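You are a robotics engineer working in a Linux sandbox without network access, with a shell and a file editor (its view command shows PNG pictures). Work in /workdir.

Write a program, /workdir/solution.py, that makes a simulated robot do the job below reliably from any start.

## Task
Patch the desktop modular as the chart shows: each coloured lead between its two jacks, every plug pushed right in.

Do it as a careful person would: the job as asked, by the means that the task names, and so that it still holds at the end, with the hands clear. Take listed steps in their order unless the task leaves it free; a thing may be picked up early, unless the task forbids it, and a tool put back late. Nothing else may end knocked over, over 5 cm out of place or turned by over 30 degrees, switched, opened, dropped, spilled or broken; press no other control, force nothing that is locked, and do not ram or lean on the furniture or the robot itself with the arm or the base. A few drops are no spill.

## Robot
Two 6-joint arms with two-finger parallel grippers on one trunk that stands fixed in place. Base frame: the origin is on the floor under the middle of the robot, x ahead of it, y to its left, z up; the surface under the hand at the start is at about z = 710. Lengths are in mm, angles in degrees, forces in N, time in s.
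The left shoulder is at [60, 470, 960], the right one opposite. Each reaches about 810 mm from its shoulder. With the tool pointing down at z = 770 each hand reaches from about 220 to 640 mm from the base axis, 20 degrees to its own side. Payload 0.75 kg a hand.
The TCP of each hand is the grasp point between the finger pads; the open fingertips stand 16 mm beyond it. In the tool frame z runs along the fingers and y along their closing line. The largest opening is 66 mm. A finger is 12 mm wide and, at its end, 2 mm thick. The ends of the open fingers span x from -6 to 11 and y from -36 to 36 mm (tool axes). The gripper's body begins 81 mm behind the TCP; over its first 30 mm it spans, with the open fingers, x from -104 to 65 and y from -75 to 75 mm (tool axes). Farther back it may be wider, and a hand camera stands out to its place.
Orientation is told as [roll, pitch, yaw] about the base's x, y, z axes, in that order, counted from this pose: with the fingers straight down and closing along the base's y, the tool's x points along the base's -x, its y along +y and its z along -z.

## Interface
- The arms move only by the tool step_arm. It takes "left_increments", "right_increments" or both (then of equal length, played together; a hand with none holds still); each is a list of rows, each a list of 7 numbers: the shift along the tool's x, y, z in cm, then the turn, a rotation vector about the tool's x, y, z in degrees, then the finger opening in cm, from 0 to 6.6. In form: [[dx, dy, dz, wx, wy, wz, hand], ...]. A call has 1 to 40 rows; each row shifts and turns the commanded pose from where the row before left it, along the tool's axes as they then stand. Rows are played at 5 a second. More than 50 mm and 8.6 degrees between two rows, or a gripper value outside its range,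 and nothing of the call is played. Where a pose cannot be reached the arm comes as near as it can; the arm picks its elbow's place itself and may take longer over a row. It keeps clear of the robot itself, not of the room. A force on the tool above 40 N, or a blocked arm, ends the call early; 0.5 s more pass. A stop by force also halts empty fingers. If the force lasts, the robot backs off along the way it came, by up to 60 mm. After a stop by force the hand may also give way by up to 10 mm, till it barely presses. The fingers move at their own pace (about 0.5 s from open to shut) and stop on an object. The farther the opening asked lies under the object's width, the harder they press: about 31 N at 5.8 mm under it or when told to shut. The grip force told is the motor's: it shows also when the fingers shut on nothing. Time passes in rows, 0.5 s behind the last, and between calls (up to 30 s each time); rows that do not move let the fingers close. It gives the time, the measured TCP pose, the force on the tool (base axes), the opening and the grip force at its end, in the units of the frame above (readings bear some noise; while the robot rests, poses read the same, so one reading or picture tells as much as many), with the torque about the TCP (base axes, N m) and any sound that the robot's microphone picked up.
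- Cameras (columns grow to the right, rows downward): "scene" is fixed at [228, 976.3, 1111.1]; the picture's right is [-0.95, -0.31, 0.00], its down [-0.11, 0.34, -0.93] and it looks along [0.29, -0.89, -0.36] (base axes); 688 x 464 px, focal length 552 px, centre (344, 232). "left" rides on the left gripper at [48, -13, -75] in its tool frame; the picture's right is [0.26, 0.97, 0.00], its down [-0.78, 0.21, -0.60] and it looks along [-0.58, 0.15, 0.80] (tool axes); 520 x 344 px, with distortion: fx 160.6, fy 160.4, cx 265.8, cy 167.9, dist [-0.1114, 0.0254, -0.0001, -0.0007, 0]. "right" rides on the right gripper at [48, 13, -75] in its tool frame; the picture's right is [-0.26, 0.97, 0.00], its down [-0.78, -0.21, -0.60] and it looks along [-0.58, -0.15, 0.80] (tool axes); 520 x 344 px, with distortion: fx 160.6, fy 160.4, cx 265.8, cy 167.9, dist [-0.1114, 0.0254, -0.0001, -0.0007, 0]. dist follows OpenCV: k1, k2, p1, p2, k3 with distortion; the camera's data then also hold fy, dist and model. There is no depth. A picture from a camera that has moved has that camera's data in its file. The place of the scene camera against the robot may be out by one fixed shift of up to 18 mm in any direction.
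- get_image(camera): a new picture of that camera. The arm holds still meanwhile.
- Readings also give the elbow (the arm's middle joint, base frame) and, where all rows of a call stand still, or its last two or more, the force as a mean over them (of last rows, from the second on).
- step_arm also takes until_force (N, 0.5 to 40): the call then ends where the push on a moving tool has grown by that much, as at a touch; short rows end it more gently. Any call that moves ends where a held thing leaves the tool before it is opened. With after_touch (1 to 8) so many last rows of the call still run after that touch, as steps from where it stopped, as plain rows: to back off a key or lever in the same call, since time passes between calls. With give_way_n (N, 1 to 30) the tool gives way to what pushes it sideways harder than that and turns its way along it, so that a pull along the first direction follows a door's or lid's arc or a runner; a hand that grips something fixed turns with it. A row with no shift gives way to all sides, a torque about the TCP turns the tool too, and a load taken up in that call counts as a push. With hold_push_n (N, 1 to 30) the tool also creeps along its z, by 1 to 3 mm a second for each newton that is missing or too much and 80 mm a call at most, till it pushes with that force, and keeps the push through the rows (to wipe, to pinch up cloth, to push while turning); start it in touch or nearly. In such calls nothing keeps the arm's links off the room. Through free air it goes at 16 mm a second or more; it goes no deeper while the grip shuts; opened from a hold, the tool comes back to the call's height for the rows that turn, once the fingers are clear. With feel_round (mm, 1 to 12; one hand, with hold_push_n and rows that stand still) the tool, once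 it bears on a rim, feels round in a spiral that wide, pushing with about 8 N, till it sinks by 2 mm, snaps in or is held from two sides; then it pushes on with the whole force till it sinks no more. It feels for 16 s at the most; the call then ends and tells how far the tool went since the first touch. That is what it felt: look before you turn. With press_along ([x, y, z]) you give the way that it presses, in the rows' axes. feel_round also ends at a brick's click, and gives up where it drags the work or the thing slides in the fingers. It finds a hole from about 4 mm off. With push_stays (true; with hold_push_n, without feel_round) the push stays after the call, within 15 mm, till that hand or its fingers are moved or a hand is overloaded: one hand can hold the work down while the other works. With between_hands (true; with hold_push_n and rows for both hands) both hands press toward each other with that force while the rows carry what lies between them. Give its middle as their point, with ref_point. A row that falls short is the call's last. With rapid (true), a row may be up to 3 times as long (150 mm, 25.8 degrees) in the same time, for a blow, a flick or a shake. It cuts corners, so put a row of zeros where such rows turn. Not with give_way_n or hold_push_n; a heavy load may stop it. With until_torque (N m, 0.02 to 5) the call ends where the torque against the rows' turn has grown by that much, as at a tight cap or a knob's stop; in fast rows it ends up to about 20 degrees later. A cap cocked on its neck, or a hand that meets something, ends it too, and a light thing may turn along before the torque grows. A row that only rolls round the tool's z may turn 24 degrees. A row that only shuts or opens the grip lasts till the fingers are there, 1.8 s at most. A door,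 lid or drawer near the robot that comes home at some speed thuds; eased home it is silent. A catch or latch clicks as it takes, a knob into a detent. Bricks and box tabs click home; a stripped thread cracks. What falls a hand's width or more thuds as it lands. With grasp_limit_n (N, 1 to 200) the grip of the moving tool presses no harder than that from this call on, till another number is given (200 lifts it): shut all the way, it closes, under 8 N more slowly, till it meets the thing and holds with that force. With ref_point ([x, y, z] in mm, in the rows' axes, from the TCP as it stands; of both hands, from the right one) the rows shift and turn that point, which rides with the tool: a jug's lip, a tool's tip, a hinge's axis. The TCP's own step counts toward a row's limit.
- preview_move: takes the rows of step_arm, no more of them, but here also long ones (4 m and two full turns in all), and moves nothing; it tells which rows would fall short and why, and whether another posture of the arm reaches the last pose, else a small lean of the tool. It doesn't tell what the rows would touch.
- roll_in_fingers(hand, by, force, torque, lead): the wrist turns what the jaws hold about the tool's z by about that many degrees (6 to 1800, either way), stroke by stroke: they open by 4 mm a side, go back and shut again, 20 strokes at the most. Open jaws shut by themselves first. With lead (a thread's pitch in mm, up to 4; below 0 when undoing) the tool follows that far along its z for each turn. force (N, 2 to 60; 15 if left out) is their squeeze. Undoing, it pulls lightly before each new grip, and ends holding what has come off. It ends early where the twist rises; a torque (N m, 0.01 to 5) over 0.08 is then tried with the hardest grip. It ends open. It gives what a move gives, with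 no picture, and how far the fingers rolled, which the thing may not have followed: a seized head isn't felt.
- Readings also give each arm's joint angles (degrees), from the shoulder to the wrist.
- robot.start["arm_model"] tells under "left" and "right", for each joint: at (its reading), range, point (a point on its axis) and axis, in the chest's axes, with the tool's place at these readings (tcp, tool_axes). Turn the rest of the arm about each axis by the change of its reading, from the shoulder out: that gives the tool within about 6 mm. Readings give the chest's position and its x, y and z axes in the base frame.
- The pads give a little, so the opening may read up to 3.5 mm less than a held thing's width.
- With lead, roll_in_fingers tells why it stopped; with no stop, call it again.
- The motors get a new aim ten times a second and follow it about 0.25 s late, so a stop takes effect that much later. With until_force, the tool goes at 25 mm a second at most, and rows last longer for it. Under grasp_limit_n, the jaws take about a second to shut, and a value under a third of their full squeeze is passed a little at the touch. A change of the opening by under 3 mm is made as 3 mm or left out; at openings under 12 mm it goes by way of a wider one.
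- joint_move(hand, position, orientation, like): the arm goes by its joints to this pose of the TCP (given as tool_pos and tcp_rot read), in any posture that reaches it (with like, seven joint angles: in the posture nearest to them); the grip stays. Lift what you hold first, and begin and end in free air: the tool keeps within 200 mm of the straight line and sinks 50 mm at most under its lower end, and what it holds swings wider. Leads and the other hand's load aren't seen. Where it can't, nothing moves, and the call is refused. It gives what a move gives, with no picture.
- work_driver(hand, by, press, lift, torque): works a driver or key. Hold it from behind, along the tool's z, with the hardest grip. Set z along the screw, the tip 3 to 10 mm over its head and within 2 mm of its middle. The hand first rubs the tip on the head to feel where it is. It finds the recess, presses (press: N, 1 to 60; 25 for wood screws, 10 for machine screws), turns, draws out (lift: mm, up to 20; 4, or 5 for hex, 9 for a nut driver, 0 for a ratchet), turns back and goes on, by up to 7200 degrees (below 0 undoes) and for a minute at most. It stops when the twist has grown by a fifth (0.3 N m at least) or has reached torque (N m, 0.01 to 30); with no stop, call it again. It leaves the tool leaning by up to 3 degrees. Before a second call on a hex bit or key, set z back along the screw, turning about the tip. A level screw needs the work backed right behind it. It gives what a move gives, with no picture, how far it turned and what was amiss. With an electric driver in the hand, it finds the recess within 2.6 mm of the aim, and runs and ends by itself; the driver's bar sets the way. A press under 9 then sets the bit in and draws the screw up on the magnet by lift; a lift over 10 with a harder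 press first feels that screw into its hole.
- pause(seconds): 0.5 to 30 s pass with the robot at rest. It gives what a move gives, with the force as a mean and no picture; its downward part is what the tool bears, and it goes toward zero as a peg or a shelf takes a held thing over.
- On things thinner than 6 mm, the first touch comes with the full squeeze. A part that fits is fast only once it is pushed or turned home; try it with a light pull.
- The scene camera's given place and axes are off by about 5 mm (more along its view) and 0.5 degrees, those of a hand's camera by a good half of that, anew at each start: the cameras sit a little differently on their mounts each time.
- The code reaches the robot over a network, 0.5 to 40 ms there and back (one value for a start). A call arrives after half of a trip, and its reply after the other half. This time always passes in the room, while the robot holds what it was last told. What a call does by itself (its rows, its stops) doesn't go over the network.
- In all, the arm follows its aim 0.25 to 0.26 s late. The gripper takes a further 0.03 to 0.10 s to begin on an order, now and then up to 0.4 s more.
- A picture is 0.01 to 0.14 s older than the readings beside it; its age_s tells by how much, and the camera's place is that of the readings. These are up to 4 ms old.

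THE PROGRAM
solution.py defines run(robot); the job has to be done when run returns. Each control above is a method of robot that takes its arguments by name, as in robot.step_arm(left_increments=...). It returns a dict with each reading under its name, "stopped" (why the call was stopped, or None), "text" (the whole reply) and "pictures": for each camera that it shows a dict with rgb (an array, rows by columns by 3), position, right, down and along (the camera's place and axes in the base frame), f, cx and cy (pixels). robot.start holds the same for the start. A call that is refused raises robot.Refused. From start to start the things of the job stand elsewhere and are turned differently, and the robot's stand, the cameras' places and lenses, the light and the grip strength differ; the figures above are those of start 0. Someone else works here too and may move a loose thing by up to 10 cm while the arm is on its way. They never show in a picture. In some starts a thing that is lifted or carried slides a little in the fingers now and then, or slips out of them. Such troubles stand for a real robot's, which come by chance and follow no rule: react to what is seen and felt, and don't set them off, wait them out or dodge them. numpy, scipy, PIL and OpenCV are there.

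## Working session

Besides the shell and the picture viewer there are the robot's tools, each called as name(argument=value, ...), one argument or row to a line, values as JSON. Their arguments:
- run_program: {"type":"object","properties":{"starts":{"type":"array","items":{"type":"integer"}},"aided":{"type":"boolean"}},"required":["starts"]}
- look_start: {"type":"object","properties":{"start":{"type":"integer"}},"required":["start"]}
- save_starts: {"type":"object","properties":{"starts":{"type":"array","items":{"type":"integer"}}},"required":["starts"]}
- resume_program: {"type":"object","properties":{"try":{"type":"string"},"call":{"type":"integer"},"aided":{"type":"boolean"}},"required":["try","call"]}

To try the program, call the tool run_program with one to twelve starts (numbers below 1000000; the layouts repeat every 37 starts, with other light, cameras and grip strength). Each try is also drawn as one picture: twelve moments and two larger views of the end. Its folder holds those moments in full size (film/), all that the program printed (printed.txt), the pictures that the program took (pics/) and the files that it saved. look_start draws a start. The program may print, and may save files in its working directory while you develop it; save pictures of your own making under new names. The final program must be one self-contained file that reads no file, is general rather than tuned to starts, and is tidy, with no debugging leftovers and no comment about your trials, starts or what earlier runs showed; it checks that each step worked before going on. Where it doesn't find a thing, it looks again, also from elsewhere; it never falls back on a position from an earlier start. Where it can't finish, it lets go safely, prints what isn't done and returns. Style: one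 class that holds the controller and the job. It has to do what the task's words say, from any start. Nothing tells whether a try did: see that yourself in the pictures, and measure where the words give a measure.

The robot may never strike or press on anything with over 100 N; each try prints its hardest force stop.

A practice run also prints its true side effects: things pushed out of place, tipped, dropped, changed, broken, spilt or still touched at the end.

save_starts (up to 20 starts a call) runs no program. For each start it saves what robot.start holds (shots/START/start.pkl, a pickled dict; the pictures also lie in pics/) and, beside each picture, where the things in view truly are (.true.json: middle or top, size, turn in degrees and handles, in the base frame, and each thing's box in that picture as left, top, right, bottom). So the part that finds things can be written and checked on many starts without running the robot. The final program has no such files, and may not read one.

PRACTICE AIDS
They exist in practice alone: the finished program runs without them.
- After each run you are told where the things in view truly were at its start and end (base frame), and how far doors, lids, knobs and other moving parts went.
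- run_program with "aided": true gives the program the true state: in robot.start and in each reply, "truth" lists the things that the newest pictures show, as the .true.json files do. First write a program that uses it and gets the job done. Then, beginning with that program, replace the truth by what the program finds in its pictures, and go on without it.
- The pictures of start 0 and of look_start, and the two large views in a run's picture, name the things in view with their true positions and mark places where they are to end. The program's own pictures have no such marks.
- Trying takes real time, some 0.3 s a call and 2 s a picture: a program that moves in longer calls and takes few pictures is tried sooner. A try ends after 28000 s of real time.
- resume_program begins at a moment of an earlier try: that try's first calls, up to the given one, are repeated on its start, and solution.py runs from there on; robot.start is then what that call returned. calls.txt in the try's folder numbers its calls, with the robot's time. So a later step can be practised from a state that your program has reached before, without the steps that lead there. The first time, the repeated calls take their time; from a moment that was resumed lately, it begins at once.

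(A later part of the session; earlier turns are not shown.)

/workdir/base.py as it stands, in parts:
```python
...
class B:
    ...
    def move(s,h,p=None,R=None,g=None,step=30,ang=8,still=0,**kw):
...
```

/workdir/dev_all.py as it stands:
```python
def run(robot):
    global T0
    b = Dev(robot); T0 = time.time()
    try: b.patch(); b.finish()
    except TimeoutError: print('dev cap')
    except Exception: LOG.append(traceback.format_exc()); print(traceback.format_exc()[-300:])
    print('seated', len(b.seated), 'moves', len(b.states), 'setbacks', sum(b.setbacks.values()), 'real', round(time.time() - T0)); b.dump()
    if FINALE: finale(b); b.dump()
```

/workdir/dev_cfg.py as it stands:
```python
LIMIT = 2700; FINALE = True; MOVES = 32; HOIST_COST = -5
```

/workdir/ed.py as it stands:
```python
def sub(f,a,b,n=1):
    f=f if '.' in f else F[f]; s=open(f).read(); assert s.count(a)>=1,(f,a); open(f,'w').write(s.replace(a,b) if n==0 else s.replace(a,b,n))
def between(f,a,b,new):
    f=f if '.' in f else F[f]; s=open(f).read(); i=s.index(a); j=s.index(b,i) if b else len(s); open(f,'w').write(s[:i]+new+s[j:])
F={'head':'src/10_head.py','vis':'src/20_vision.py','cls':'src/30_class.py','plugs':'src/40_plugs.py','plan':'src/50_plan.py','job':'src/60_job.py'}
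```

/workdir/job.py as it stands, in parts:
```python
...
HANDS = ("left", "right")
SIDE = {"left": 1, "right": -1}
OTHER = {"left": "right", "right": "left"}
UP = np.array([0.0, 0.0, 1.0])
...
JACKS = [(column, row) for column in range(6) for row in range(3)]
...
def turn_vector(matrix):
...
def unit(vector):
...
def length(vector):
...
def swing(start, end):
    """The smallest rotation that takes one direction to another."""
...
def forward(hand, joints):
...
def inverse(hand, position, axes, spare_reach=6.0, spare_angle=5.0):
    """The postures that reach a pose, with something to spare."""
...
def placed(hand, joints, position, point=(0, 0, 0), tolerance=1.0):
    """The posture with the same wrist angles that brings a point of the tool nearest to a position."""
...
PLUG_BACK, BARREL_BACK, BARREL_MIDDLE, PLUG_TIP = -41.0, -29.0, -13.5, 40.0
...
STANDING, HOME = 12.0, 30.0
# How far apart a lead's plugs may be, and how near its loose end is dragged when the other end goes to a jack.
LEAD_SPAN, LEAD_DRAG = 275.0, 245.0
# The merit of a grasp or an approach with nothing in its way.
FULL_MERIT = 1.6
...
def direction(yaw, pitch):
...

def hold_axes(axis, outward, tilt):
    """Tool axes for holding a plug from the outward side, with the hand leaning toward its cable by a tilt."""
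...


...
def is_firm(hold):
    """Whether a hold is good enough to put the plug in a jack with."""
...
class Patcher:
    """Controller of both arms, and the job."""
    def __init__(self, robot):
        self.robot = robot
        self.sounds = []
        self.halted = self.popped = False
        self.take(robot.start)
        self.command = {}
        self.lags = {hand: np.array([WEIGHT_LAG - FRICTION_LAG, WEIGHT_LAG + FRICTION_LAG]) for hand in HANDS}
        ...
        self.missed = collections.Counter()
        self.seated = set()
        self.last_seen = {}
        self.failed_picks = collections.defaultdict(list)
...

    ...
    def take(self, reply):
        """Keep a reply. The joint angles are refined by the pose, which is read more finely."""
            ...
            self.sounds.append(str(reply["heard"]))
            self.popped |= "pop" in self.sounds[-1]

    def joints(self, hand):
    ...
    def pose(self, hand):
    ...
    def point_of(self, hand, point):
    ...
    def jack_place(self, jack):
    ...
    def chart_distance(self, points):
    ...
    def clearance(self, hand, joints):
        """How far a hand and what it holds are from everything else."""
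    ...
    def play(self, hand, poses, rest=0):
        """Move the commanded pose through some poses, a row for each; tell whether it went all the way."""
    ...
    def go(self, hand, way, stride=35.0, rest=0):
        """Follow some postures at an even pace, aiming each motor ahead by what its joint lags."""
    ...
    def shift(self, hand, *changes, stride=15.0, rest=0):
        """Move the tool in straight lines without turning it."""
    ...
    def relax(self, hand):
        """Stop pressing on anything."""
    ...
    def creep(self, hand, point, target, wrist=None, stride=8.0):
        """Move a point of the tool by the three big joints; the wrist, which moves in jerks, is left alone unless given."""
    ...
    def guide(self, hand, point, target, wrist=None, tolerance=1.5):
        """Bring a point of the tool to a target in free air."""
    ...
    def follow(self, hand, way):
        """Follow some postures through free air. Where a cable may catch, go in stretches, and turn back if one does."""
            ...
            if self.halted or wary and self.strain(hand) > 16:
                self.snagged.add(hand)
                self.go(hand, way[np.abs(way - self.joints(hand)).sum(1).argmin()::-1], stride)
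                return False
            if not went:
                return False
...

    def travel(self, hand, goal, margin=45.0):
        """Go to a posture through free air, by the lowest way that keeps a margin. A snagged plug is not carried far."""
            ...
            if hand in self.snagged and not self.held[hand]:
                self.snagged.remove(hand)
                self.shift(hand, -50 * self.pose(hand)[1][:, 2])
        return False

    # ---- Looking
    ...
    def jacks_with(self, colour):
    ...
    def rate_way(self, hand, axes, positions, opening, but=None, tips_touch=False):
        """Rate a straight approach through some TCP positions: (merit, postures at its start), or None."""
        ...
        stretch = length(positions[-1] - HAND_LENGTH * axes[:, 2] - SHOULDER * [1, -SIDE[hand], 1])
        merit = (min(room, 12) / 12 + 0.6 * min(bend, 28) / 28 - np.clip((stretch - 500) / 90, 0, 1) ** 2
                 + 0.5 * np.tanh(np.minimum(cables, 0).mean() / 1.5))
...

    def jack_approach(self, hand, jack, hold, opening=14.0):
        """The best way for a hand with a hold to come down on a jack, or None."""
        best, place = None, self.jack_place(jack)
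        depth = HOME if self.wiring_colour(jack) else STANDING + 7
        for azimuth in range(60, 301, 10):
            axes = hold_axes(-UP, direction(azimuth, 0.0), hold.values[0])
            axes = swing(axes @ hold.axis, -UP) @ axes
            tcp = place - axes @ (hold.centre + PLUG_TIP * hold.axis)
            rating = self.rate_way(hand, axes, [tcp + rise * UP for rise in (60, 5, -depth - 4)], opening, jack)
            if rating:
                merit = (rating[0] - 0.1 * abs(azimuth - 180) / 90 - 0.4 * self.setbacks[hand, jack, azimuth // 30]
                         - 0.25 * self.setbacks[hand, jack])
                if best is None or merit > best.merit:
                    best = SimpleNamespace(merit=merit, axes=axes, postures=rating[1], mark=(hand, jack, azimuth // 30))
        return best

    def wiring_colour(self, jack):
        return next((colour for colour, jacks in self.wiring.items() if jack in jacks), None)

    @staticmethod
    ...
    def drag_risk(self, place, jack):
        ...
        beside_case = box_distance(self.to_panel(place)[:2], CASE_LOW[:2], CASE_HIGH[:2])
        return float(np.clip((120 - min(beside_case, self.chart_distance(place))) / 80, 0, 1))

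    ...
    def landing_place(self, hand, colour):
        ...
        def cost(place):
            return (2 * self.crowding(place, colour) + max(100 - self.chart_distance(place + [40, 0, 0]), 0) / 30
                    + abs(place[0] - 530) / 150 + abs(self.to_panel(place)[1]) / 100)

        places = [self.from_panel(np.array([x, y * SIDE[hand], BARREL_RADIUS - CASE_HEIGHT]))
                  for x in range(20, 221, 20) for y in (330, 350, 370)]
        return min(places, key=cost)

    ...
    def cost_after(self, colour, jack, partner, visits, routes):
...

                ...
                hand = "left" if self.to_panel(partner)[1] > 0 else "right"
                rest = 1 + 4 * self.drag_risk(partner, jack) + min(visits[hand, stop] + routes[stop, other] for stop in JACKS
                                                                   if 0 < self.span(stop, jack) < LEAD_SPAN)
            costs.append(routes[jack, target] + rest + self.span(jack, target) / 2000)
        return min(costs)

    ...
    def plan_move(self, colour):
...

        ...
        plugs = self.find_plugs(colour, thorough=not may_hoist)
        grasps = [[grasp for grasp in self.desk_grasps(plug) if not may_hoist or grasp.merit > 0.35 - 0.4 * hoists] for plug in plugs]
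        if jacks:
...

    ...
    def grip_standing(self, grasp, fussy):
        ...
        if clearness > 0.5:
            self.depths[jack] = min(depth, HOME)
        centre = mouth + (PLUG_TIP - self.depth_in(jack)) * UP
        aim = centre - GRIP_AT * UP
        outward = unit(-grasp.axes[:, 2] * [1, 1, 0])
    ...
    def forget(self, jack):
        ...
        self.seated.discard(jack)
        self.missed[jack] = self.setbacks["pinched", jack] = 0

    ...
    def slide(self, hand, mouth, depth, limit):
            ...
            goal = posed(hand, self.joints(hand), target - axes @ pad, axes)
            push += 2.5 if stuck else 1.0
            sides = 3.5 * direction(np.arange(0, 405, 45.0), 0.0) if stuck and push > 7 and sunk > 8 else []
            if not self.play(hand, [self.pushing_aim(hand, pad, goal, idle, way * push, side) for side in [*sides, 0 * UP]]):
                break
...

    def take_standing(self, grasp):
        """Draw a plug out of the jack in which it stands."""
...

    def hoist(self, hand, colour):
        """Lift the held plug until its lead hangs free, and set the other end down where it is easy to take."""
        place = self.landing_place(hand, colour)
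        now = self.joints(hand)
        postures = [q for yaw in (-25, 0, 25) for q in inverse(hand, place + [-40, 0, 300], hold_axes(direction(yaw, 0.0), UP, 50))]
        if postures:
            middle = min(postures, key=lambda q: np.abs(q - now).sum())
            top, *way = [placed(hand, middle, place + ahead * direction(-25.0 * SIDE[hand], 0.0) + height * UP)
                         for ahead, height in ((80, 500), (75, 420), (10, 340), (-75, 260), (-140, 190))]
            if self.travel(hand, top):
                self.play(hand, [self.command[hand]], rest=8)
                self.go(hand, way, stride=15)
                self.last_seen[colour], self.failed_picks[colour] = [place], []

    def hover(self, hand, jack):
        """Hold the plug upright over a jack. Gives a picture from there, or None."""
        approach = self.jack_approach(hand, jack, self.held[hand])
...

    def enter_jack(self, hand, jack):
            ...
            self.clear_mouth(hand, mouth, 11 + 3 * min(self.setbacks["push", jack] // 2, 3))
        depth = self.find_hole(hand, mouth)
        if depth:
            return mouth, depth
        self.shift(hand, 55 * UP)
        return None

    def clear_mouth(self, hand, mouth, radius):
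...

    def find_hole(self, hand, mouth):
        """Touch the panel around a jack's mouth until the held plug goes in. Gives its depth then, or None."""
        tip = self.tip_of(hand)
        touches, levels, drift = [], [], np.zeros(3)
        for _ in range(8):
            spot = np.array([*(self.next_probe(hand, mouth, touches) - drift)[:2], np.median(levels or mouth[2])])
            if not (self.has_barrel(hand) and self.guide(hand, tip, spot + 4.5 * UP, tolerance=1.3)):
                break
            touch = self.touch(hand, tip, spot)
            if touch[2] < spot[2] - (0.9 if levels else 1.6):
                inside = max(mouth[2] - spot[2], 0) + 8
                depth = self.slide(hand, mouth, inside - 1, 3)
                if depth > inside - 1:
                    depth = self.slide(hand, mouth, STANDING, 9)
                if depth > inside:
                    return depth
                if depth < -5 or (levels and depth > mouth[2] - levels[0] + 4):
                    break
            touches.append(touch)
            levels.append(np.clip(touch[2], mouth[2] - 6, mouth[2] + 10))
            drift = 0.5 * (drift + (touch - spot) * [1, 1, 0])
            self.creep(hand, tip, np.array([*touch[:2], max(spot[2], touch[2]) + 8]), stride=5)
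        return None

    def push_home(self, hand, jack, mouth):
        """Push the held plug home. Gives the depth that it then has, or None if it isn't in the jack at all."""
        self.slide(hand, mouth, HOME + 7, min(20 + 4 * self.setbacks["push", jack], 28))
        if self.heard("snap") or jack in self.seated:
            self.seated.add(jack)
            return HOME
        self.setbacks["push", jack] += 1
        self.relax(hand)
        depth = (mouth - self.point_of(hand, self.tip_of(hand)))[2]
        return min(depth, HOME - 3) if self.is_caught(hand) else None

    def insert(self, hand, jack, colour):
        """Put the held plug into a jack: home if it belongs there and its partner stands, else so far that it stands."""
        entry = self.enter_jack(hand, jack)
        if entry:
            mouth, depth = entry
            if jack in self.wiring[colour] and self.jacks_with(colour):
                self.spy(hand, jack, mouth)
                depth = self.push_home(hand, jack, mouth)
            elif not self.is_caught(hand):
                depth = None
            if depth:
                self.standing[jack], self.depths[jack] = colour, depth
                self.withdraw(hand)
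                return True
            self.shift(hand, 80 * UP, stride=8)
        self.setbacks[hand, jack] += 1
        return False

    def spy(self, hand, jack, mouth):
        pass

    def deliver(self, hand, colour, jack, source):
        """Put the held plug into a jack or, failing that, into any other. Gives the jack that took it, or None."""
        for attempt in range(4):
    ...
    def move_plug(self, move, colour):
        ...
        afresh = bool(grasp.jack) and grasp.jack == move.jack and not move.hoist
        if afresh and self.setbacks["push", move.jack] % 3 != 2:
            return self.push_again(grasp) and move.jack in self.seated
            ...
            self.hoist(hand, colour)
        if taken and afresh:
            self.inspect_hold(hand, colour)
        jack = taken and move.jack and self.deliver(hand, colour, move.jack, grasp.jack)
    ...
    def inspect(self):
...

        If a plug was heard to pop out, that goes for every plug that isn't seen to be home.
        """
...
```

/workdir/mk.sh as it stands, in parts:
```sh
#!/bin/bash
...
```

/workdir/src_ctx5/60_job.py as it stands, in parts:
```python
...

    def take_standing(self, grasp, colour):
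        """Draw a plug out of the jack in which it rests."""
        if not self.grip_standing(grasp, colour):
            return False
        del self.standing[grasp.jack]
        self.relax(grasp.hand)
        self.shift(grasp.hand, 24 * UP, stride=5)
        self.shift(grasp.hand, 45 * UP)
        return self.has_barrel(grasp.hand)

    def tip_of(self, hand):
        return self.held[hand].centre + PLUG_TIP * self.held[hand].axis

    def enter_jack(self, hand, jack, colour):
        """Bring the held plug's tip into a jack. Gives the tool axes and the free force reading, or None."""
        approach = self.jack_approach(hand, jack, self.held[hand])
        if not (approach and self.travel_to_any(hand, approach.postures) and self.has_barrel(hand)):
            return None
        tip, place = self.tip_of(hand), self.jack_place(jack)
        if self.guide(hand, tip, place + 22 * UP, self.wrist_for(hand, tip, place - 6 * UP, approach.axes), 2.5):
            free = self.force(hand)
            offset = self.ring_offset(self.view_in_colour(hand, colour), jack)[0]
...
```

```bash
cd /workdir; cp -r src src_ctx9; cat > e10.py <<'EOF'
from ed import *
# 1 hoist
between('job', '    def hoist(self', '    def hover(', '''    def hoist(self, hand, colour):
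        """Lift the held plug until its lead hangs free, and set the other end down where it is easy to take."""
        place, now = self.landing_place(hand, colour), self.joints(hand)
        postures = next(filter(None, (inverse(hand, place + [-40, 0, 300], hold_axes(direction(yaw * SIDE[hand], 0.0), UP, 50))
                                      for yaw in (0, -15, 15, -30, 30))), None)
        if postures:
            middle = min(postures, key=lambda q: np.abs(q - now).sum())
            top, *way = [placed(hand, middle, place + offset * [1, SIDE[hand], 1]) for offset in HOIST_WAY]
            if self.travel(hand, top):
                self.play(hand, [self.command[hand]], rest=8)
                self.go(hand, way, stride=15, rest=2)
                self.last_seen[colour], self.failed_picks[colour] = [place], []
                if self.has_barrel(hand) and not is_firm(self.measure_hold(hand, colour)):
                    self.inspect_hold(hand, colour)

''')
sub('plan', 'for y in (330, 350, 370)]', 'for y in (340, 355, 370)]')
sub('vis', 'LEAD_SPAN, LEAD_DRAG = 275.0, 245.0\n', '''LEAD_SPAN, LEAD_DRAG = 275.0, 210.0
# The way of a hand that sets a hanging lead down, from the place where its free end is to land.
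HOIST_WAY = np.array([[80, 0, 500], [75, 0, 420], [10, 5, 340], [-80, 15, 260], [-160, 20, 190]], float)
''')
# 2 planner
sub('plan', '- np.clip((stretch - 500) / 90, 0, 1) ** 2', '- 1.4 * np.clip((stretch - 500) / 90, 0, 1) ** 2')
sub('plan', 'grasp.merit > 0.35 - 0.4 * hoists', 'grasp.merit > 0.5 - 0.25 * hoists')
between('plan', '    def jack_approach(', '    def wiring_colour', '''    def jack_approach(self, hand, jack, hold, opening=14.0):
        """The best way for a hand with a hold to come down on a jack, or None. The lead should not arch over the hand."""
        best, place = None, self.jack_place(jack)
        depth = HOME if self.wiring_colour(jack) else STANDING + 7
        partners = [unit(self.jack_place(other) - place) for other in self.jacks_with(self.standing.get(jack, self.in_work))]
        for azimuth in range(60, 301, 10):
            outward = direction(azimuth, 0.0)
            axes = hold_axes(-UP, outward, hold.values[0])
            axes = swing(axes @ hold.axis, -UP) @ axes
            tcp = place - axes @ (hold.centre + PLUG_TIP * hold.axis)
            rating = self.rate_way(hand, axes, [tcp + rise * UP for rise in (60, 5, -depth - 4)], opening, jack)
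            if rating:
                merit = (rating[0] - 0.1 * abs(azimuth - 180) / 90 - 0.4 * self.setbacks[hand, jack, azimuth // 30]
                         - 0.25 * self.setbacks[hand, jack] - sum(0.7 * max(outward @ partner - 0.6, 0) for partner in partners))
                if best is None or merit > best.merit:
                    best = SimpleNamespace(merit=merit, axes=axes, postures=rating[1], mark=(hand, jack, azimuth // 30))
        return best

''')
# 3 snap
between('job', '    def push_home(', '    def spy(', '''    def push_home(self, hand, jack, mouth):
        """Push the held plug home. Gives the depth that it then has, or None if it isn't in the jack at all.

        It is home when it is heard to snap, or when it has been seen home before each of two pushes.
        """
        self.slide(hand, mouth, HOME + 7, min(20 + 4 * self.setbacks["push", jack], 28))
        self.relax(hand)
        depth = (mouth - self.point_of(hand, self.tip_of(hand)))[2]
        caught = self.heard("snap") or jack in self.seated or self.is_caught(hand)
        if self.heard("snap") or jack in self.seated or caught and self.seen_home[jack] >= 2:
            self.seated.add(jack)
            return HOME
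        self.setbacks["push", jack] += 1
        return min(depth, HOME - 3) if caught else None

    def insert(self, hand, jack, colour):
        """Put the held plug into a jack: home if that completes its lead, else so far that it stands."""
        entry = self.enter_jack(hand, jack)
        if entry:
            mouth, depth = entry
            if {jack, *self.jacks_with(colour)} == set(self.wiring[colour]):
                self.spy(hand, jack, mouth)
                depth = self.push_home(hand, jack, mouth)
            elif not self.is_caught(hand):
                depth = None
            if depth:
                self.standing[jack], self.depths[jack] = colour, depth
                self.withdraw(hand)
                return True
            self.shift(hand, 80 * UP, stride=8)
        self.setbacks[hand, jack] += 1
        return False

''')
sub('cls', "        self.seated = set()\n", "        self.seen_home = collections.Counter()\n        self.seated = set()\n")
sub('job', '''            self.depths[jack] = min(depth, HOME)
''', '''            self.depths[jack] = min(depth, HOME)
            self.seen_home[jack] = (self.seen_home[jack] + (clearness > 0.8)) * (depth > HOME - 1.7)
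''')
sub('job', 'self.missed[jack] = self.setbacks["pinched", jack] = 0', 'self.missed[jack] = self.seen_home[jack] = self.setbacks["pinched", jack] = 0')
sub('job', 'if afresh and self.setbacks["push", move.jack] % 3 != 2:', 'if afresh and (self.setbacks["push", move.jack] % 3 != 2 or self.seen_home[move.jack]):')
between('job', '    def take_standing(', '    def hoist(', '''    def take_standing(self, grasp, colour):
        """Draw a plug out of the jack in which it stands."""
        hand, jack = grasp.hand, grasp.jack
        mouth = self.grip_standing(grasp, fussy=True)
        if mouth is None:
            return False
        if self.seen_home[jack] and jack in self.wiring[colour]:
            self.depths[jack] = self.push_home(hand, jack, mouth) or self.depths[jack]
            self.withdraw(hand)
            return False
        depth = self.slide(hand, mouth, 4, 28)
        if depth > 4:
            self.seated.discard(jack)
            self.depths[jack] = (self.depths[jack] + depth) / 2
            self.withdraw(hand)
            return False
        self.forget(jack)
        self.shift(hand, 55 * UP, stride=10)
        return self.has_barrel(hand)

''')
sub('job', '''        if self.seen_home[jack] and jack in self.wiring[colour]:
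            self.depths[jack] = self.push_home(hand, jack, mouth) or self.depths[jack]
            self.withdraw(hand)
            return False
''', '')
sub('job', 'def take_standing(self, grasp, colour):', 'def take_standing(self, grasp):')
sub('job', '''        if taken and afresh:
''', '''        elif taken and grasp.jack and (afresh or self.hardest_push > 10):
''')
sub('job', '''        self.sounds = []
        for _ in range(18):
            if way * (depth - sunk) < 0 or push > limit or self.heard("snap"):
''', '''        self.sounds, self.hardest_push = [], 0.0
        for _ in range(20):
            if way * (depth - sunk) < 0 or stuck and push > limit or self.heard("snap"):
''')
sub('job', '''            push += 2.5 if stuck else 1.0
            sides = 3.5 * direction(np.arange(0, 405, 45.0), 0.0) if stuck and push > 7 and sunk > 8 else []
''', '''            push = min(push + (2.5 if stuck else 1.0), limit + 2.5)
            self.hardest_push = max(self.hardest_push, push)
            sides = ROCKING if stuck and push > 7 and sunk > 4.5 else []
''')
sub('vis', '''def hold_axes(axis''', '''# Sideways forces, in a narrowing spiral, that free a plug which sticks in its jack.
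ROCKING = np.linspace(5, 0.5, 14)[:, None] * direction(50.0 * np.arange(14), 0.0)


def hold_axes(axis''')
sub('cls', 'self.halted = self.popped = False', 'self.halted = self.disturbed = False\n        self.hardest_push = 0.0')
sub('cls', 'self.popped |=', 'self.disturbed |=')
sub('job', 'self.popped', 'self.disturbed', 0)
sub('job', 'If a plug was heard to pop out, that goes', 'If a cable was caught or a plug was heard to pop out, that goes')
# 5 find_hole
between('job', '    def find_hole(', '    def push_home(', '''    def find_hole(self, hand, mouth):
        """Touch the panel around a jack's mouth until the held plug goes in.

        Gives the mouth, at the level where the panel was felt, and the plug's depth; or None.
        """
        tip = self.tip_of(hand)
        touches, levels, drift = [], [], np.zeros(3)
        for _ in range(8):
            level = np.median(levels or mouth[2])
            spot = np.array([*(self.next_probe(hand, mouth, touches) - drift)[:2], level])
            if not (self.has_barrel(hand) and self.guide(hand, tip, spot + 4.5 * UP, tolerance=1.3)):
                break
            touch = self.touch(hand, tip, spot)
            if touch[2] < level - (0.9 if levels else 1.6):
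                felt = np.array([*mouth[:2], min(level, mouth[2] + 2.5)])
                depth = self.slide(hand, felt, 7, 3)
                if depth > (3.5 if levels else 5.5):
                    depth = self.slide(hand, felt, STANDING, 10)
                    return (felt, depth) if depth > 9 else None
                if depth < -10:
                    break
            touches.append(touch)
            levels.append(np.clip(touch[2], mouth[2] - 6, mouth[2] + 10))
            drift = 0.5 * (drift + (touch - spot) * [1, 1, 0])
            self.creep(hand, tip, np.array([*touch[:2], max(level, touch[2]) + 8]), stride=5)
        return None

''')
sub('job', '''        depth = self.find_hole(hand, mouth)
        if depth:
            return mouth, depth
        self.shift(hand, 55 * UP)
        return None
''', '''        entry = self.find_hole(hand, mouth)
        if not entry:
            self.shift(hand, 55 * UP, stride=10)
        return entry
''')
# 7 shake off
sub('cls', '''                self.snagged.add(hand)
''', '''                self.snagged.add(hand)
                self.disturbed = True
                self.snag_twist = np.array(self.reading[hand + "_ft_torque"]) @ self.pose(hand)[1][:, 2]
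''')
sub('cls', 'self.hardest_push = 0.0', 'self.hardest_push = self.snag_twist = 0.0')
sub('cls', '''                self.snagged.remove(hand)
                self.shift(hand, -50 * self.pose(hand)[1][:, 2])
        return False
''', '''                self.shake_off(hand, np.copysign(75, self.snag_twist) * (-1) ** attempt)
        return False

    def shake_off(self, hand, roll):
        """Roll an empty hand so that a cable which hangs on it slides off, and draw it back."""
        start = self.joints(hand)
        tcp, axes = forward(hand, start)
        for share, rise in itertools.product((1, 0.7, 0.4), (0, 25, 50)):
            rolled = placed(hand, start + [0, 0, 0, 0, 0, share * roll * SIDE[OTHER[hand]]], tcp + rise * UP)
            back = [placed(hand, rolled, tcp + rise * UP + step * unit(UP - axes[:, 2])) for step in (40, 80, 120)]
            way = [(start + rolled) / 2, rolled, *back]
            if abs(rolled[5]) < 172 and min(self.clearance(hand, joints) for joints in way) > 12:
                self.follow(hand, way[:2]) and self.follow(hand, back)
                break
        self.snagged.discard(hand)
''')
EOF
python3 e10.py; ./mk.sh dev_cfg.py dev_all.py; cat t_plan.py; python3 - <<'EOF'
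from job import *
for h in HANDS:
    q=np.array([20,10,90,10,50,0.]); a=forward(h,q)[1]; b=forward(h,q+[0,0,0,0,0,10])[1]; print(h, turn_vector(a.T@b).round(1))
EOF
```

```text
from dl import *
import json,time,job
class R: start={**{h+k:v for h in HANDS for k,v in (('_tool_pos',[400,0,900]),('_tcp_rot',[0,0,0]),('_joint angles',[30,18,0,85,0,78,30]))}}
W={'yellow':[(0,1),(1,0)],'green':[(0,2),(4,0)],'red':[(1,2),(3,0)],'blue':[(2,2),(3,1)],'orange':[(3,2),(5,0)],'purple':[(4,2),(5,1)]}
def things(n):
    T=[]
    for f in glob.glob(f'shots/{n}/pics/*.true.json'):
        for t in json.load(open(f))['things']:
            if all(t['name']!=u['name'] or length(np.array(t['centre'])-u['centre'])>5 for u in T): T.append(t)
    return T
job.HOIST_COST=float(sys.argv[1])
for n in map(int,sys.argv[2:]):
    t0=time.time(); b0,V=load(f'runs/011_start{n}'); b=Patcher(R); b.panel=b0.panel; b.chart=(max(b.panel[0]+190,620),b.panel[1],0); b.wiring=W
    T=things(n); P={c:[SimpleNamespace(centre=np.array([*t['centre'][:2],b.desk_z()+t['centre'][2]-710]),axis=direction((t['yaw']+180)%180-90,0.),colour=c) for t in T if t['name']==c+' patch plug'] for c in W}
    for c in W:
        if len(P[c])<2: s=1 if c in('yellow','orange','blue') else -1; P[c]=[SimpleNamespace(centre=np.array([620,b.panel[1]+s*y,b.desk_z()+7]),axis=direction(0.,0.),colour=c) for y in (380,420)]
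    b.find_plugs=lambda c,thorough:P[c]; b.last_seen={c:[p.centre for p in P[c]] for c in W}; out=[]; N=0
    for c in b.lead_order():
        s=c[0].upper()+':'
        for k in range(8):
            if b.is_patched(c): break
            m=b.plan_move(c); N+=1
            if not m: s+=' FAIL'; break
            g,j=m.grasp,m.jack; s+=f' {g.hand[0]}{g.hold.values[0]:.0f}{"H" if m.hoist else ""}>{j[0]}{j[1]}'+(f'({m.grasp.merit:.1f})' if g.merit<.8 else '')
            b.setbacks['hoist',c]+=bool(g.jack) and m.hoist
            if g.jack: del b.standing[g.jack]
            else: P[c]=[p for p in P[c] if p is not g.plug]
            for p in P[c]:
                if m.hoist: p.centre,p.axis=b.landing_place(g.hand,c),direction(0.,0.)
                o=(p.centre-b.jack_place(j))*[1,1,0]
                if length(o)>245: p.centre=b.dragged(p.centre,j); p.axis=unit(o)
            if j in W[c] and b.jacks_with(c): b.seated.add(j)
            b.standing[j]=c; b.depths[j]=12; b.last_seen[c]=[p.centre for p in P[c]]
        out.append(s)
    print(n,b.panel.round(),N,f'{time.time()-t0:.0f}s',' | '.join(out))
left [  0.  -0. -10.]
right [-0. -0. 10.]
```

```bash
cd /workdir; python3 - <<'EOF'
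from ed import *
sub('cls','share * roll * SIDE[OTHER[hand]]','-share * roll * SIDE[hand]')
sub('cls','''                self.follow(hand, way[:2]) and self.follow(hand, back)
''','''                if self.follow(hand, way[:2]):
                    self.follow(hand, back)
''')
sub('t_plan.py','if j in W[c] and b.jacks_with(c): b.seated.add(j)','if {j,*b.jacks_with(c)}==set(W[c]): b.seated.add(j)')
sub('t_plan.py','length(o)>245','length(o)>LEAD_DRAG')
sub('t_plan.py','m=b.plan_move(c); N+=1','b.in_work=c; m=b.plan_move(c); N+=1')
EOF
./mk.sh dev_cfg.py dev_all.py; nproc; (python3 t_plan.py -5 0 1 2 3 4 5 > a.txt &  python3 t_plan.py 0.5 0 1 2 3 4 5 > b.txt; wait; cat a.txt; echo; cat b.txt)
```

```text
2
0 [393.  58. 743.  -3.] 23 27s Y: l33H>01 l33>10 l36>01 | P: r45H>51 r33>42 r36>51 | O: l40H>00 l45>32 l46>50 l54>32 | G: r45H>52 r33>20(0.5) l54>40 l46>02 r54>40 | R: r45H>52 r33>12(0.5) l54>30 l54>12 | B: l45H>00 l45>22 l54>31 l54>22
1 [462.   6. 743.  -0.] 24 26s Y: l45H>01 l45>10 l36>01 | P: r45H>51 r45>42 r36>51 | O: l45H>02 l33>32 l36>22 r36>50 r36>32 | G: r45H>40 l46H>02(0.4) l33>21 r54>40 l36>02 | R: r45H>52 r33>12 r54>30 l36>12 | B: l45H>00 l45>31 l36>22 r54>31
2 [411. -53. 742.   5.] 22 25s Y: l45H>01 l33>10 l36>01 | P: r45H>51 r33>42 r36>51 | O: l45H>02 l33>32(0.5) r36>50 r54>32 | G: r40H>52 r33>40(0.8) r36>02 r54>40 | R: r45H>52 r33>30(0.8) r54>12 r54>30 | B: l45H>00 l45>22 l46>31 r54>22

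0 [393.  58. 743.  -3.] 23 28s Y: l33H>01 l33>10 l36>01 | P: r45H>51 r33>42 r36>51 | O: l40H>00 l45>32 l46>50 l54>32 | G: r45H>52 r33>20(0.5) l54>40 l46>02 r54>40 | R: r45H>52 r33>12(0.5) l54>30 l54>12 | B: l45>00 l33>31 l46>22 r54>31(0.7)
1 [462.   6. 743.  -0.] 24 27s Y: l45H>01 l45>10 l36>01 | P: r45H>51 r45>42 r36>51 | O: l45H>02 l33>32 l36>22 r36>50 r36>32 | G: r45H>40 l46H>02(0.4) l33>21 r54>40 l36>02 | R: r45>52 r25>12 r54>30 l36>12 | B: l45>00 l33>31 l36>22 r54>31
2 [411. -53. 742.   5.] 26 37s Y: l45H>01 l33>10 l36>01 | P: r45H>51 r33>42 r36>51 | O: l45>00 l33>32(0.6) l36>21 r36>50 r54>32 | G: r45>40 r54H>40 r54H>40 r54H>40 r54H>40 r15>02(-0.4) r54>40 | R: r45H>52 r33>30(0.8) r54>12 r54>30 | B: l45>00 l33>22 l46>31 r54>22Traceback (most recent call last):
  File "/workdir/t_plan.py", line 24, in <module>
    g,j=m.grasp,m.jack; s+=f' {g.hand[0]}{g.hold.values[0]:.0f}{"H" if m.hoist else ""}>{j[0]}{j[1]}'+(f'({m.grasp.merit:.1f})' if g.merit<.8 else '')
                                                                                         ~^^^
TypeError: 'NoneType' object is not subscriptable
Traceback (most recent call last):
  File "/workdir/t_plan.py", line 24, in <module>
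    g,j=m.grasp,m.jack; s+=f' {g.hand[0]}{g.hold.values[0]:.0f}{"H" if m.hoist else ""}>{j[0]}{j[1]}'+(f'({m.grasp.merit:.1f})' if g.merit<.8 else '')
                                                                                         ~^^^
TypeError: 'NoneType' object is not subscriptable
```

```bash
cd /workdir; cat > t_map.py <<'EOF'
from job import *
class R: start={**{h+k:v for h in HANDS for k,v in (('_tool_pos',[400,0,900]),('_tcp_rot',[0,0,0]),('_joint angles',[30,18,0,85,0,78,30]))}}
b=Patcher(R); b.panel=np.array([410,200,744,0.]); b.chart=(800,200,0)
for yaw in (0,-20,-40,-60):
    print('yaw',yaw,'   x:',*[f'{x:8d}' for x in range(420,661,40)])
    for y in (-220,-280,-340,-400,-460,-520):
        row=[]
        for x in range(420,661,40):
            p=SimpleNamespace(centre=np.array([x,y,717.]),axis=direction(1.*yaw,0.),colour='red')
            G=[g for g in b.desk_grasps(p) if g.hand=='right']; g=max(G,key=lambda g:g.merit,default=None)
            row.append(f'{g.merit:4.1f}/{g.hold.values[0]:.0f}r{abs(g.lean[0])//10}' if g else '   -    ')
        print(f'{y:12d}',*row)
EOF
python3 t_map.py
```

```text
yaw 0    x:      420      460      500      540      580      620      660
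        -220  1.4/45r0  1.4/45r0  1.4/45r0  1.4/45r0  1.3/45r0  1.3/45r0  1.2/45r0
        -280  1.4/45r0  1.4/45r0  1.4/45r0  1.3/45r0  1.3/45r0  1.2/45r0  1.1/45r0
        -340  1.4/45r0  1.4/45r0  1.4/45r0  1.3/45r0  1.2/45r0  1.1/45r0  1.1/45r0
        -400  1.4/45r0  1.4/45r0  1.4/45r0  1.3/45r0  1.2/45r0  1.1/45r0  1.0/45r0
        -460  1.0/45r1  1.0/45r1  1.0/45r1  1.0/45r1  0.9/45r1  0.8/45r1  0.7/45r1
        -520  1.4/45r0  1.4/45r0  1.4/45r0  1.3/45r0  1.2/45r0  1.1/45r0  1.0/45r0
yaw -20    x:      420      460      500      540      580      620      660
        -220  1.4/45r0  1.4/45r0  1.4/45r0  1.4/45r0  1.4/45r0  1.4/45r0  1.0/45r0
        -280  1.4/45r0  1.4/45r0  1.4/45r0  1.4/45r0  1.4/45r0  1.4/45r0  1.4/45r0
        -340  1.4/45r0  1.4/45r0  1.4/45r0  1.4/45r0  1.4/45r0  1.4/45r0  1.4/45r0
        -400  1.4/45r0  1.4/45r0  1.4/45r0  1.4/45r0  1.4/45r0  1.3/45r0  1.3/45r0
        -460  1.4/45r0  1.4/45r0  1.4/45r0  1.4/45r0  1.3/45r0  1.3/45r0  1.2/45r0
        -520  1.4/45r0  1.4/45r0  1.4/45r0  1.4/45r0  1.3/45r0  1.2/45r0  1.1/45r0
yaw -40    x:      420      460      500      540      580      620      660
        -220  1.4/45r0  1.4/45r0  1.4/45r0  1.4/45r0  1.1/45r0  0.7/45r1 -0.2/40r1
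        -280  1.4/45r0  1.4/45r0  1.4/45r0  1.4/45r0  1.4/45r0  1.2/45r0  0.7/45r1
        -340  1.4/45r0  1.4/45r0  1.4/45r0  1.4/45r0  1.4/45r0  1.4/45r0  1.2/45r0
        -400  1.4/45r0  1.4/45r0  1.4/45r0  1.4/45r0  1.4/45r0  1.4/45r0  1.4/45r0
        -460  1.4/45r0  1.4/45r0  1.4/45r0  1.4/45r0  1.4/45r0  1.4/45r0  1.4/45r0
        -520  1.4/45r0  1.4/45r0  1.4/45r0  1.4/45r0  1.4/45r0  1.4/45r0  1.4/45r0
yaw -60    x:      420      460      500      540      580      620      660
        -220  1.4/45r0  1.4/45r0  1.1/40r0  0.7/40r1  0.2/33r1 -0.6/33r1 -1.9/25r2
        -280  1.4/45r0  1.4/45r0  1.4/45r0  1.3/45r0  0.8/40r0  0.3/40r1 -0.6/33r1
        -340  1.4/45r0  1.4/45r0  1.4/45r0  1.4/45r0  1.3/45r0  0.8/45r1  0.1/33r1
        -400  1.4/45r0  1.4/45r0  1.4/45r0  1.4/45r0  1.4/45r0  1.2/45r0  0.7/45r1
        -460  1.4/45r0  1.4/45r0  1.4/45r0  1.4/45r0  1.4/45r0  1.4/45r0  1.0/45r0
        -520  1.4/45r0  1.4/45r0  1.4/45r0  1.4/45r0  1.4/45r0  1.4/45r0  1.2/45r0
```

```bash
cd /workdir; cat > t_map.py <<'EOF'
from job import *
class R: start={**{h+k:v for h in HANDS for k,v in (('_tool_pos',[400,0,900]),('_tcp_rot',[0,0,0]),('_joint angles',[30,18,0,85,0,78,30]))}}
b=Patcher(R); b.panel=np.array([410,0,744,0.]); b.chart=(640,0,0)
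b.standing={(5,0):'a',(5,1):'b',(5,2):'c',(4,2):'b'}; b.seated={(5,0),(5,1),(4,2)}; b.depths[5,2]=12
for yaw in (0,-20,-40,-60):
    print('yaw',yaw,'   x:',*[f'{x:8d}' for x in range(380,621,40)])
    for y in (-280,-310,-340,-370):
        row=[]
        for x in range(380,621,40):
            p=SimpleNamespace(centre=np.array([x,y,717.]),axis=direction(1.*yaw,0.),colour='red')
            G=[g for g in b.desk_grasps(p) if g.hand=='right']; g=max(G,key=lambda g:g.merit,default=None)
            row.append(f'{g.merit:4.1f}/{g.hold.values[0]:.0f}r{abs(g.lean[0])//10}' if g else '   -    ')
        print(f'{y:12d}',*row)
EOF
python3 t_map.py; grep -h "EXP" runs/031_*/log.txt | grep " 0 \[" | cut -c1-260
```

```text
yaw 0    x:      380      420      460      500      540      580      620
        -280  0.3/25r1  1.4/45r0  1.4/45r0  1.4/45r0  1.3/45r0  1.3/45r0  1.2/45r0
        -310  0.3/25r1  1.4/45r0  1.4/45r0  1.4/45r0  1.3/45r0  1.2/45r0  1.2/45r0
        -340  0.2/25r1  1.4/45r0  1.4/45r0  1.4/45r0  1.3/45r0  1.2/45r0  1.1/45r0
        -370  0.2/25r1  1.4/45r0  1.4/45r0  1.4/45r0  1.3/45r0  1.2/45r0  1.1/45r0
yaw -20    x:      380      420      460      500      540      580      620
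        -280  0.7/25r0  1.3/40r0  1.3/40r0  0.9/33r0  0.9/33r0  0.9/33r0  0.9/33r0
        -310  0.7/25r0  1.4/45r0  1.4/45r0  1.4/45r0  1.4/45r0  1.4/45r0  1.4/45r0
        -340  0.7/25r0  1.4/45r0  1.4/45r0  1.4/45r0  1.4/45r0  1.4/45r0  1.4/45r0
        -370  0.6/25r0  1.4/45r0  1.4/45r0  1.4/45r0  1.4/45r0  1.4/45r0  1.4/45r0
yaw -40    x:      380      420      460      500      540      580      620
        -280  0.9/40r1  0.9/40r1  0.8/33r0  0.2/15r0  0.3/25r0  0.3/25r0  0.4/25r0
        -310  1.4/45r0  1.4/45r0  0.9/33r0  0.9/33r0  0.9/33r0  0.9/33r0  0.8/33r0
        -340  1.4/45r0  1.4/45r0  1.2/45r0  1.2/33r0  1.2/33r0  1.2/33r0  1.1/33r0
        -370  1.4/45r0  1.4/45r0  1.4/45r0  1.4/45r0  1.4/45r0  1.4/45r0  1.4/45r0
yaw -60    x:      380      420      460      500      540      580      620
        -280  0.8/25r0  0.2/33r1 -2.2/15r2 -0.5/15r0 -0.3/15r0  0.3/25r0 -0.1/25r1
        -310  1.3/40r0  0.7/33r1  0.3/15r0  0.3/25r0  0.3/15r0  0.6/25r0  0.2/25r1
        -340  1.4/45r0  0.9/33r0  0.9/33r0  0.9/33r0  0.9/33r0  0.8/33r0  0.6/33r1
        -370  1.4/45r0  1.2/33r0  1.2/33r0  1.2/33r0  1.2/33r0  1.2/33r0  0.9/40r1
0 EXP left 0 [180.0, 330.0, -27.0] {'tcp': [80.0, 3.0, 494.0], 'yaw': 0, 't0': [(19.0), (-8.0), (33.0), -3.0, 9], 't1': [(18.0), (-13.0), (33.0), 1.0, 5], 't2': [(18.0), (-13.0), (33.0), 1.0, 5], 'down': [(-17.0), (-11.0), (-0.0), 4.0, 90], 'hover': [(-24.0), 
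0 EXP right 0 [120.0, -330.0, -27.0] {'tcp': [80.0, 2.0, 494.0], 'yaw': 0, 't0': [(36.0), (-24.0), (32.0), 8.0, 10], 't1': [(35.0), (-18.0), (33.0), 2.0, 8], 't2': [(36.0), (-18.0), (33.0), 2.0, 7], 'down': [(-11.0), (-23.0), (-0.0), -0.0, 90], 'hover': [(-36.
0 EXP left 0 [20.0, 330.0, -27.0] {'tcp': [77.0, 3.0, 504.0], 'yaw': 0, 't0': [(14.0), (0.0), (40.0), -2.0, 3], 't1': [(-2.0), (-2.0), (41.0), -4.0, 2], 't2': [(38.0), (-47.0), (41.0), 2.0, 6], 'down': [(-37.0), (-2.0), (-0.0), 5.0, 90], 'hover': [(-37.0), (2.
0 EXP right 0 [40.0, -330.0, -27.0] {'tcp': [78.0, 1.0, 505.0], 'yaw': 0, 't0': [(4.0), (3.0), (36.0), -3.0, 1], 't1': [(23.0), (3.0), (36.0), 1.0, 3], 't2': [(24.0), (3.0), (36.0), -0.0, 3], 'down': [(-46.0), (28.0), (-0.0), 16.0, 90], 'hover': [(-37.0), (10.
0 EXP left 0 [80.0, 330.0, -27.0] {'tcp': [79.0, 1.0, 501.0], 'yaw': 0, 't0': [(6.0), (-12.0), (34.0), 1.0, 3], 't1': [(29.0), (-9.0), (32.0), 4.0, 3], 't2': [(27.0), (-11.0), (32.0), 3.0, 2], 'down': [(-7.0), (-10.0), (-1.0), 0.0, 90], 'hover': [(-19.0), (1.0
0 EXP right 0 [40.0, -330.0, -27.0] {'tcp': [76.0, 1.0, 503.0], 'yaw': 0, 't0': [(35.0), (-11.0), (32.0), -6.0, 2], 't1': [(36.0), (-11.0), (32.0), -6.0, 1], 't2': [(36.0), (-11.0), (32.0), -6.0, 1], 'down': [(3.0), (-8.0), (-1.0), -14.0, 90], 'hover': [(2.0),
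0 EXP left 0 [80.0, 330.0, -27.0] {'tcp': [78.0, 3.0, 503.0], 'yaw': 0, 't0': [(-1.0), (-0.0), (35.0), 0.0, 2], 't1': [(6.0), (-11.0), (37.0), 4.0, 1], 't2': [(18.0), (-9.0), (36.0), 3.0, 2], 'down': [(-18.0), (-7.0), (-0.0), 0.0, 90], 'hover': [(-35.0), (2.0)
0 EXP right 0 [180.0, -350.0, -27.0] {'tcp': [81.0, 1.0, 495.0], 'yaw': 0, 't0': [(31.0), (33.0), (32.0), 3.0, 13], 't1': [(26.0), (4.0), (33.0), 8.0, 6], 't2': [(26.0), (4.0), (33.0), 8.0, 5], 'down': [(-15.0), (4.0), (-0.0), 8.0, 90], 'hover': [(-54.0), (9.0
0 EXP left 0 [60.0, 330.0, -27.0] {'tcp': [80.0, 3.0, 500.0], 'yaw': 0, 't0': [(18.0), (-26.0), (33.0), 0.0, 4], 't1': [(24.0), (-19.0), (33.0), 0.0, 3], 't2': [(24.0), (-19.0), (33.0), 0.0, 3], 'down': [(-9.0), (-22.0), (1.0), 18.0, 82], 'hover': [(-9.0), (-2
0 EXP right 0 [40.0, -330.0, -27.0] {'tcp': [78.0, -1.0, 502.0], 'yaw': 0, 't0': [(10.0), (-6.0), (35.0), -3.0, 2], 't1': [(-0.0), (-17.0), (35.0), -3.0, 4], 't2': [(25.0), (-11.0), (34.0), -3.0, 4], 'down': [(-1.0), (-16.0), (0.0), -3.0, 89], 'hover': [(-1.0)
```

```bash
cd /workdir; python3 - <<'EOF'
from ed import *
sub('plan','abs(place[0] - 530) / 150','abs(place[0] - 500) / 150')
sub('t_plan.py',"g,j=m.grasp,m.jack;","g,j=m.grasp,m.jack\n            if not j: s+=f' NOJACK {[(p.centre.round(),p.axis.round(1)) for p in P[c]]} {b.standing} m{g.merit:.1f}'; break\n            pass;")
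sub('t_plan.py','length(o)>LEAD_DRAG','length(o)>LEAD_DRAG+15')
EOF
./mk.sh dev_cfg.py dev_all.py; (python3 t_plan.py -5 3 4 5 6 7 > a.txt &  python3 t_plan.py -5 8 9 10 23 34 > b.txt; wait; cat a.txt; echo; cat b.txt)
```

```text
3 [461.  -5. 745.   4.] 24 29s Y: l45H>01 l45>10 l36>01 | P: r45H>51 r33>42(0.6) r36>51 | O: l45H>02 l45>32 r36>50 r36>32 | G: r45H>40 r54H>40 r54H>40 r54H>40 r54H>40 NOJACK [(array([ 506., -305.,  718.]), array([-0., -1., -0.]))] {(1, 0): 'yellow', (0, 1): 'yellow', (4, 2): 'purple', (5, 1): 'purple', (5, 0): 'orange', (3, 2): 'orange', (4, 0): 'green'} m-0.5 | R: r45H>52 r33>12(0.8) r54>30 l36>12 | B: l45H>02 l45>22 l46>31 l36>22
4 [ 439. -105.  739.    2.] 22 23s Y: l45H>01 l45>10 l36>01 | G: r40H>40 r33>02 r36>40 | O: l45H>00 l45>32 l36>22 r36>50 r36>32 | R: r45H>52 r45>30 r36>12 r54>30 | P: r45H>51 r45>42 r36>51 | B: l45H>00 l45>22 r54>31(0.2) r36>22
5 [485. -52. 744.   2.] 22 21s Y: l45H>01 l45>10 l36>01 | P: r45H>51 r45>42 r36>51 | G: r45H>40 r25>02(0.6) r54>40 | O: l45H>11 r36H>50 r45>32 r36>50 | R: r45H>52 r45>30 r36>12 r54>30 | B: l45H>00 l45>22 l54>21 r54>31(0.7) r36>22
6 [413.   6. 743.  -7.] 24 26s P: r45H>51 r33>42 r36>51 | Y: l45H>01 l33>10 l36>01 | G: r45H>50 r45>40 r36>21 l36>02 r54>40 | O: l45H>00 l45>32 l36>22 r36>50 r54>32 | R: r45H>52 r33>12(0.5) r54>30 l36>12 | B: l45H>00 l45>22 l46>31 l36>22
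7 [467.  49. 744.  -4.] 23 22s P: r45H>51 r45>42 r36>51 | Y: l45H>01 l45>10 l36>01 | G: r45H>52 r45>40 l36>02 r54>40 | O: l45H>00 l45>32 l36>52 r36>50 l36>32 | R: r45H>52 r45>30 l36>12 l36>30 | B: l45H>00 l45>22 l54>31 l36>22

8 [ 423. -116.  743.    2.] 21 21s P: r45H>51 r45>42 r36>51 | Y: l45H>01 l45>10 l36>01 | G: r45H>40 r33>02 r54>40 | B: l45H>00 l45>22 r54>31(0.6) r36>22 | O: l45H>00 l40>32 r54>50(0.5) r36>32 | R: r45H>52 r45>30 r36>12 r54>30(0.8)
9 [412.  -5. 748.  -4.] 22 23s P: r33H>51(0.4) r45>42 r36>51 | Y: l45H>01 l45>10 l36>01 | G: r45H>40 r25>02 r54>40 | O: l45H>00 l45>32 l36>22 r36>50 r36>32 | R: r45H>52 r33>12(0.6) r54>30 l36>12 | B: l45H>00 l45>22 l46>31 l36>22Traceback (most recent call last):
  File "/workdir/t_plan.py", line 13, in <module>
    t0=time.time(); b0,V=load(f'runs/011_start{n}'); b=Patcher(R); b.panel=b0.panel; b.chart=(max(b.panel[0]+190,620),b.panel[1],0); b.wiring=W
                         ~~~~^^^^^^^^^^^^^^^^^^^^^^
  File "/workdir/dl.py", line 7, in load
    L=pickle.load(open(run+'/log.pkl','rb')); b=Patcher.__new__(Patcher); b.panel=L['panel']; b.errors=L['errors']; b.chart=L['chart']; b.plugged={}; b.calls=L['calls']; b.log=L; b.white=L.get('white',{}); b.standing={}; b.seated=set()
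                  ~~~~^^^^^^^^^^^^^^^^^^^^^
FileNotFoundError: [Errno 2] No such file or directory: 'runs/011_start10/log.pkl'
```

```bash
cd /workdir; python3 - <<'EOF'
from ed import *
sub('plan','np.clip((120 - min(beside_case, self.chart_distance(place))) / 80, 0, 1)','np.clip(max(135 - beside_case, 110 - self.chart_distance(place)) / 60, 0, 1)')
sub('plan','''                rest = 1 + 4 * self.drag_risk(partner, jack) + min(visits[hand, stop] + routes[stop, other] for stop in JACKS
                                                                   if 0 < self.span(stop, jack) < LEAD_SPAN)
''','''                rest = (1 + 4 * (1 + self.setbacks["hoist", colour]) * self.drag_risk(partner, jack)
                        + min(visits[hand, stop] + routes[stop, other] for stop in JACKS if 0 < self.span(stop, jack) < LEAD_SPAN))
''')
EOF
echo 'LIMIT = 6000; FINALE = True; MOVES = 60; HOIST_COST = -5' > dev_cfg.py
./mk.sh dev_cfg.py dev_all.py; (python3 t_plan.py -5 3 4 5 0 > a.txt &  python3 t_plan.py -5 8 9 23 34 > b.txt; wait; cat a.txt; echo; cat b.txt); for d in runs/030_start*; do grep ==== $d/log.txt | tail -1; done; free -m
```

```text
3 [461.  -5. 745.   4.] 22 19s Y: l45H>01 l45>10 l36>01 | P: r45H>51 r33>42(0.6) r36>51 | O: l45H>02 l45>32 r36>50 r36>32 | G: r45H>52 r45>40 r36>02 r54>40 | R: r45H>52 r45>30 r36>12 r54>30 | B: l45H>00 l45>22 l46>31 l36>22
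4 [ 439. -105.  739.    2.] 23 24s Y: l45H>01 l45>10 l36>01 | G: r40H>52 r45>40 r36>02 r36>40 | O: l45H>00 l45>32 l36>22 r36>50 r36>32 | R: r45H>52 r45>30 r36>12 r54>30 | P: r45H>51 r45>42 r36>51 | B: l45H>00 l45>22 r54>31(0.2) r36>22
5 [485. -52. 744.   2.] 24 23s Y: l45H>01 l45>10 l36>01 | P: r45H>51 r45>42 r36>51 | G: r45H>52 r45>40 r36>02 r54>40 | O: l45H>00 l45>32 l36>22 r36>50 r36>32 | R: r45H>52 r45>30 r36>12 r54>30 | B: l45H>00 l45>22 l54>21 r54>31(0.7) r36>22
0 [393.  58. 743.  -3.] 23 25s Y: l33H>01 l45>10 l36>01 | P: r45H>51 r45>42 r36>51 | O: l40H>00 l45>32 l46>50 l54>32 | G: r45H>52 r33>20(0.6) l54>40 l46>02 r54>40 | R: r45H>52 r33>12(0.6) l54>30 l54>12 | B: l45H>00 l45>22 l54>31 l54>22

8 [ 423. -116.  743.    2.] 22 22s P: r45H>51 r45>42 r36>51 | Y: l45H>01 l45>10 l36>01 | G: r45H>52 r45>40 r36>02 r54>40 | B: l45H>00 l45>22 r54>31(0.6) r36>22 | O: l45H>00 l40>32 r54>50(0.5) r36>32 | R: r45H>52 r45>30 r36>12 r54>30(0.8)
9 [412.  -5. 748.  -4.] 23 25s P: r33H>51(0.4) r45>42 r36>51 | Y: l45H>01 l45>10 l36>01 | G: r45H>50 r45>40 r36>02 r54>40 | O: l45H>00 l45>32 l36>22 r36>50 r36>32 | R: r45H>52 r33>12(0.6) r54>30 l36>12 | B: l45H>00 l45>22 l46>31 l36>22
23 [394. -67. 743.   1.] 23 24s P: r40H>51 r45>42 r36>51 | Y: l45H>01 l45>10 l36>01 | G: r45H>50 r45>40 r46>02 r54>40 | O: l45H>00 l45>32 l36>21 r36>50 r54>32 | R: r45H>52(0.8) r33>30(0.8) r46>12 r54>30 | B: l45H>00 l45>31 l46>22 r54>31
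34 [458.   6. 743.  -4.] 25 23s P: r25H>51(-0.1) r45>42 r36>51 | Y: l45H>00 l54H>00 l33>01(0.3) l36>10 l36>01 | G: r45H>52 r45>40 l36>02 r54>40 | O: l45H>00 l45>32 l36>22 r36>50 r36>32 | R: r45H>52 r45>30 r36>12 r54>30 | B: l45H>00 l45>22 l54>31 l36>22
903 ==== blue  t 3106 cpu 80 rss 529
864 ==== red  t 2870 cpu 67 rss 526
996 ==== green  t 3150 cpu 74 rss 296
837 ==== red  t 2764 cpu 71 rss 365
914 ==== orange  t 3299 cpu 66 rss 535
803 ==== orange  t 2707 cpu 59 rss 327
924 ==== orange  t 2746 cpu 76 rss 445
966 ==== red  t 3014 cpu 71 rss 522
826 ==== orange  t 2830 cpu 69 rss 594
               total        used        free      shared  buff/cache   available
Mem:            3984         380        3488          13         356        3604
Swap:              0           0           0
```

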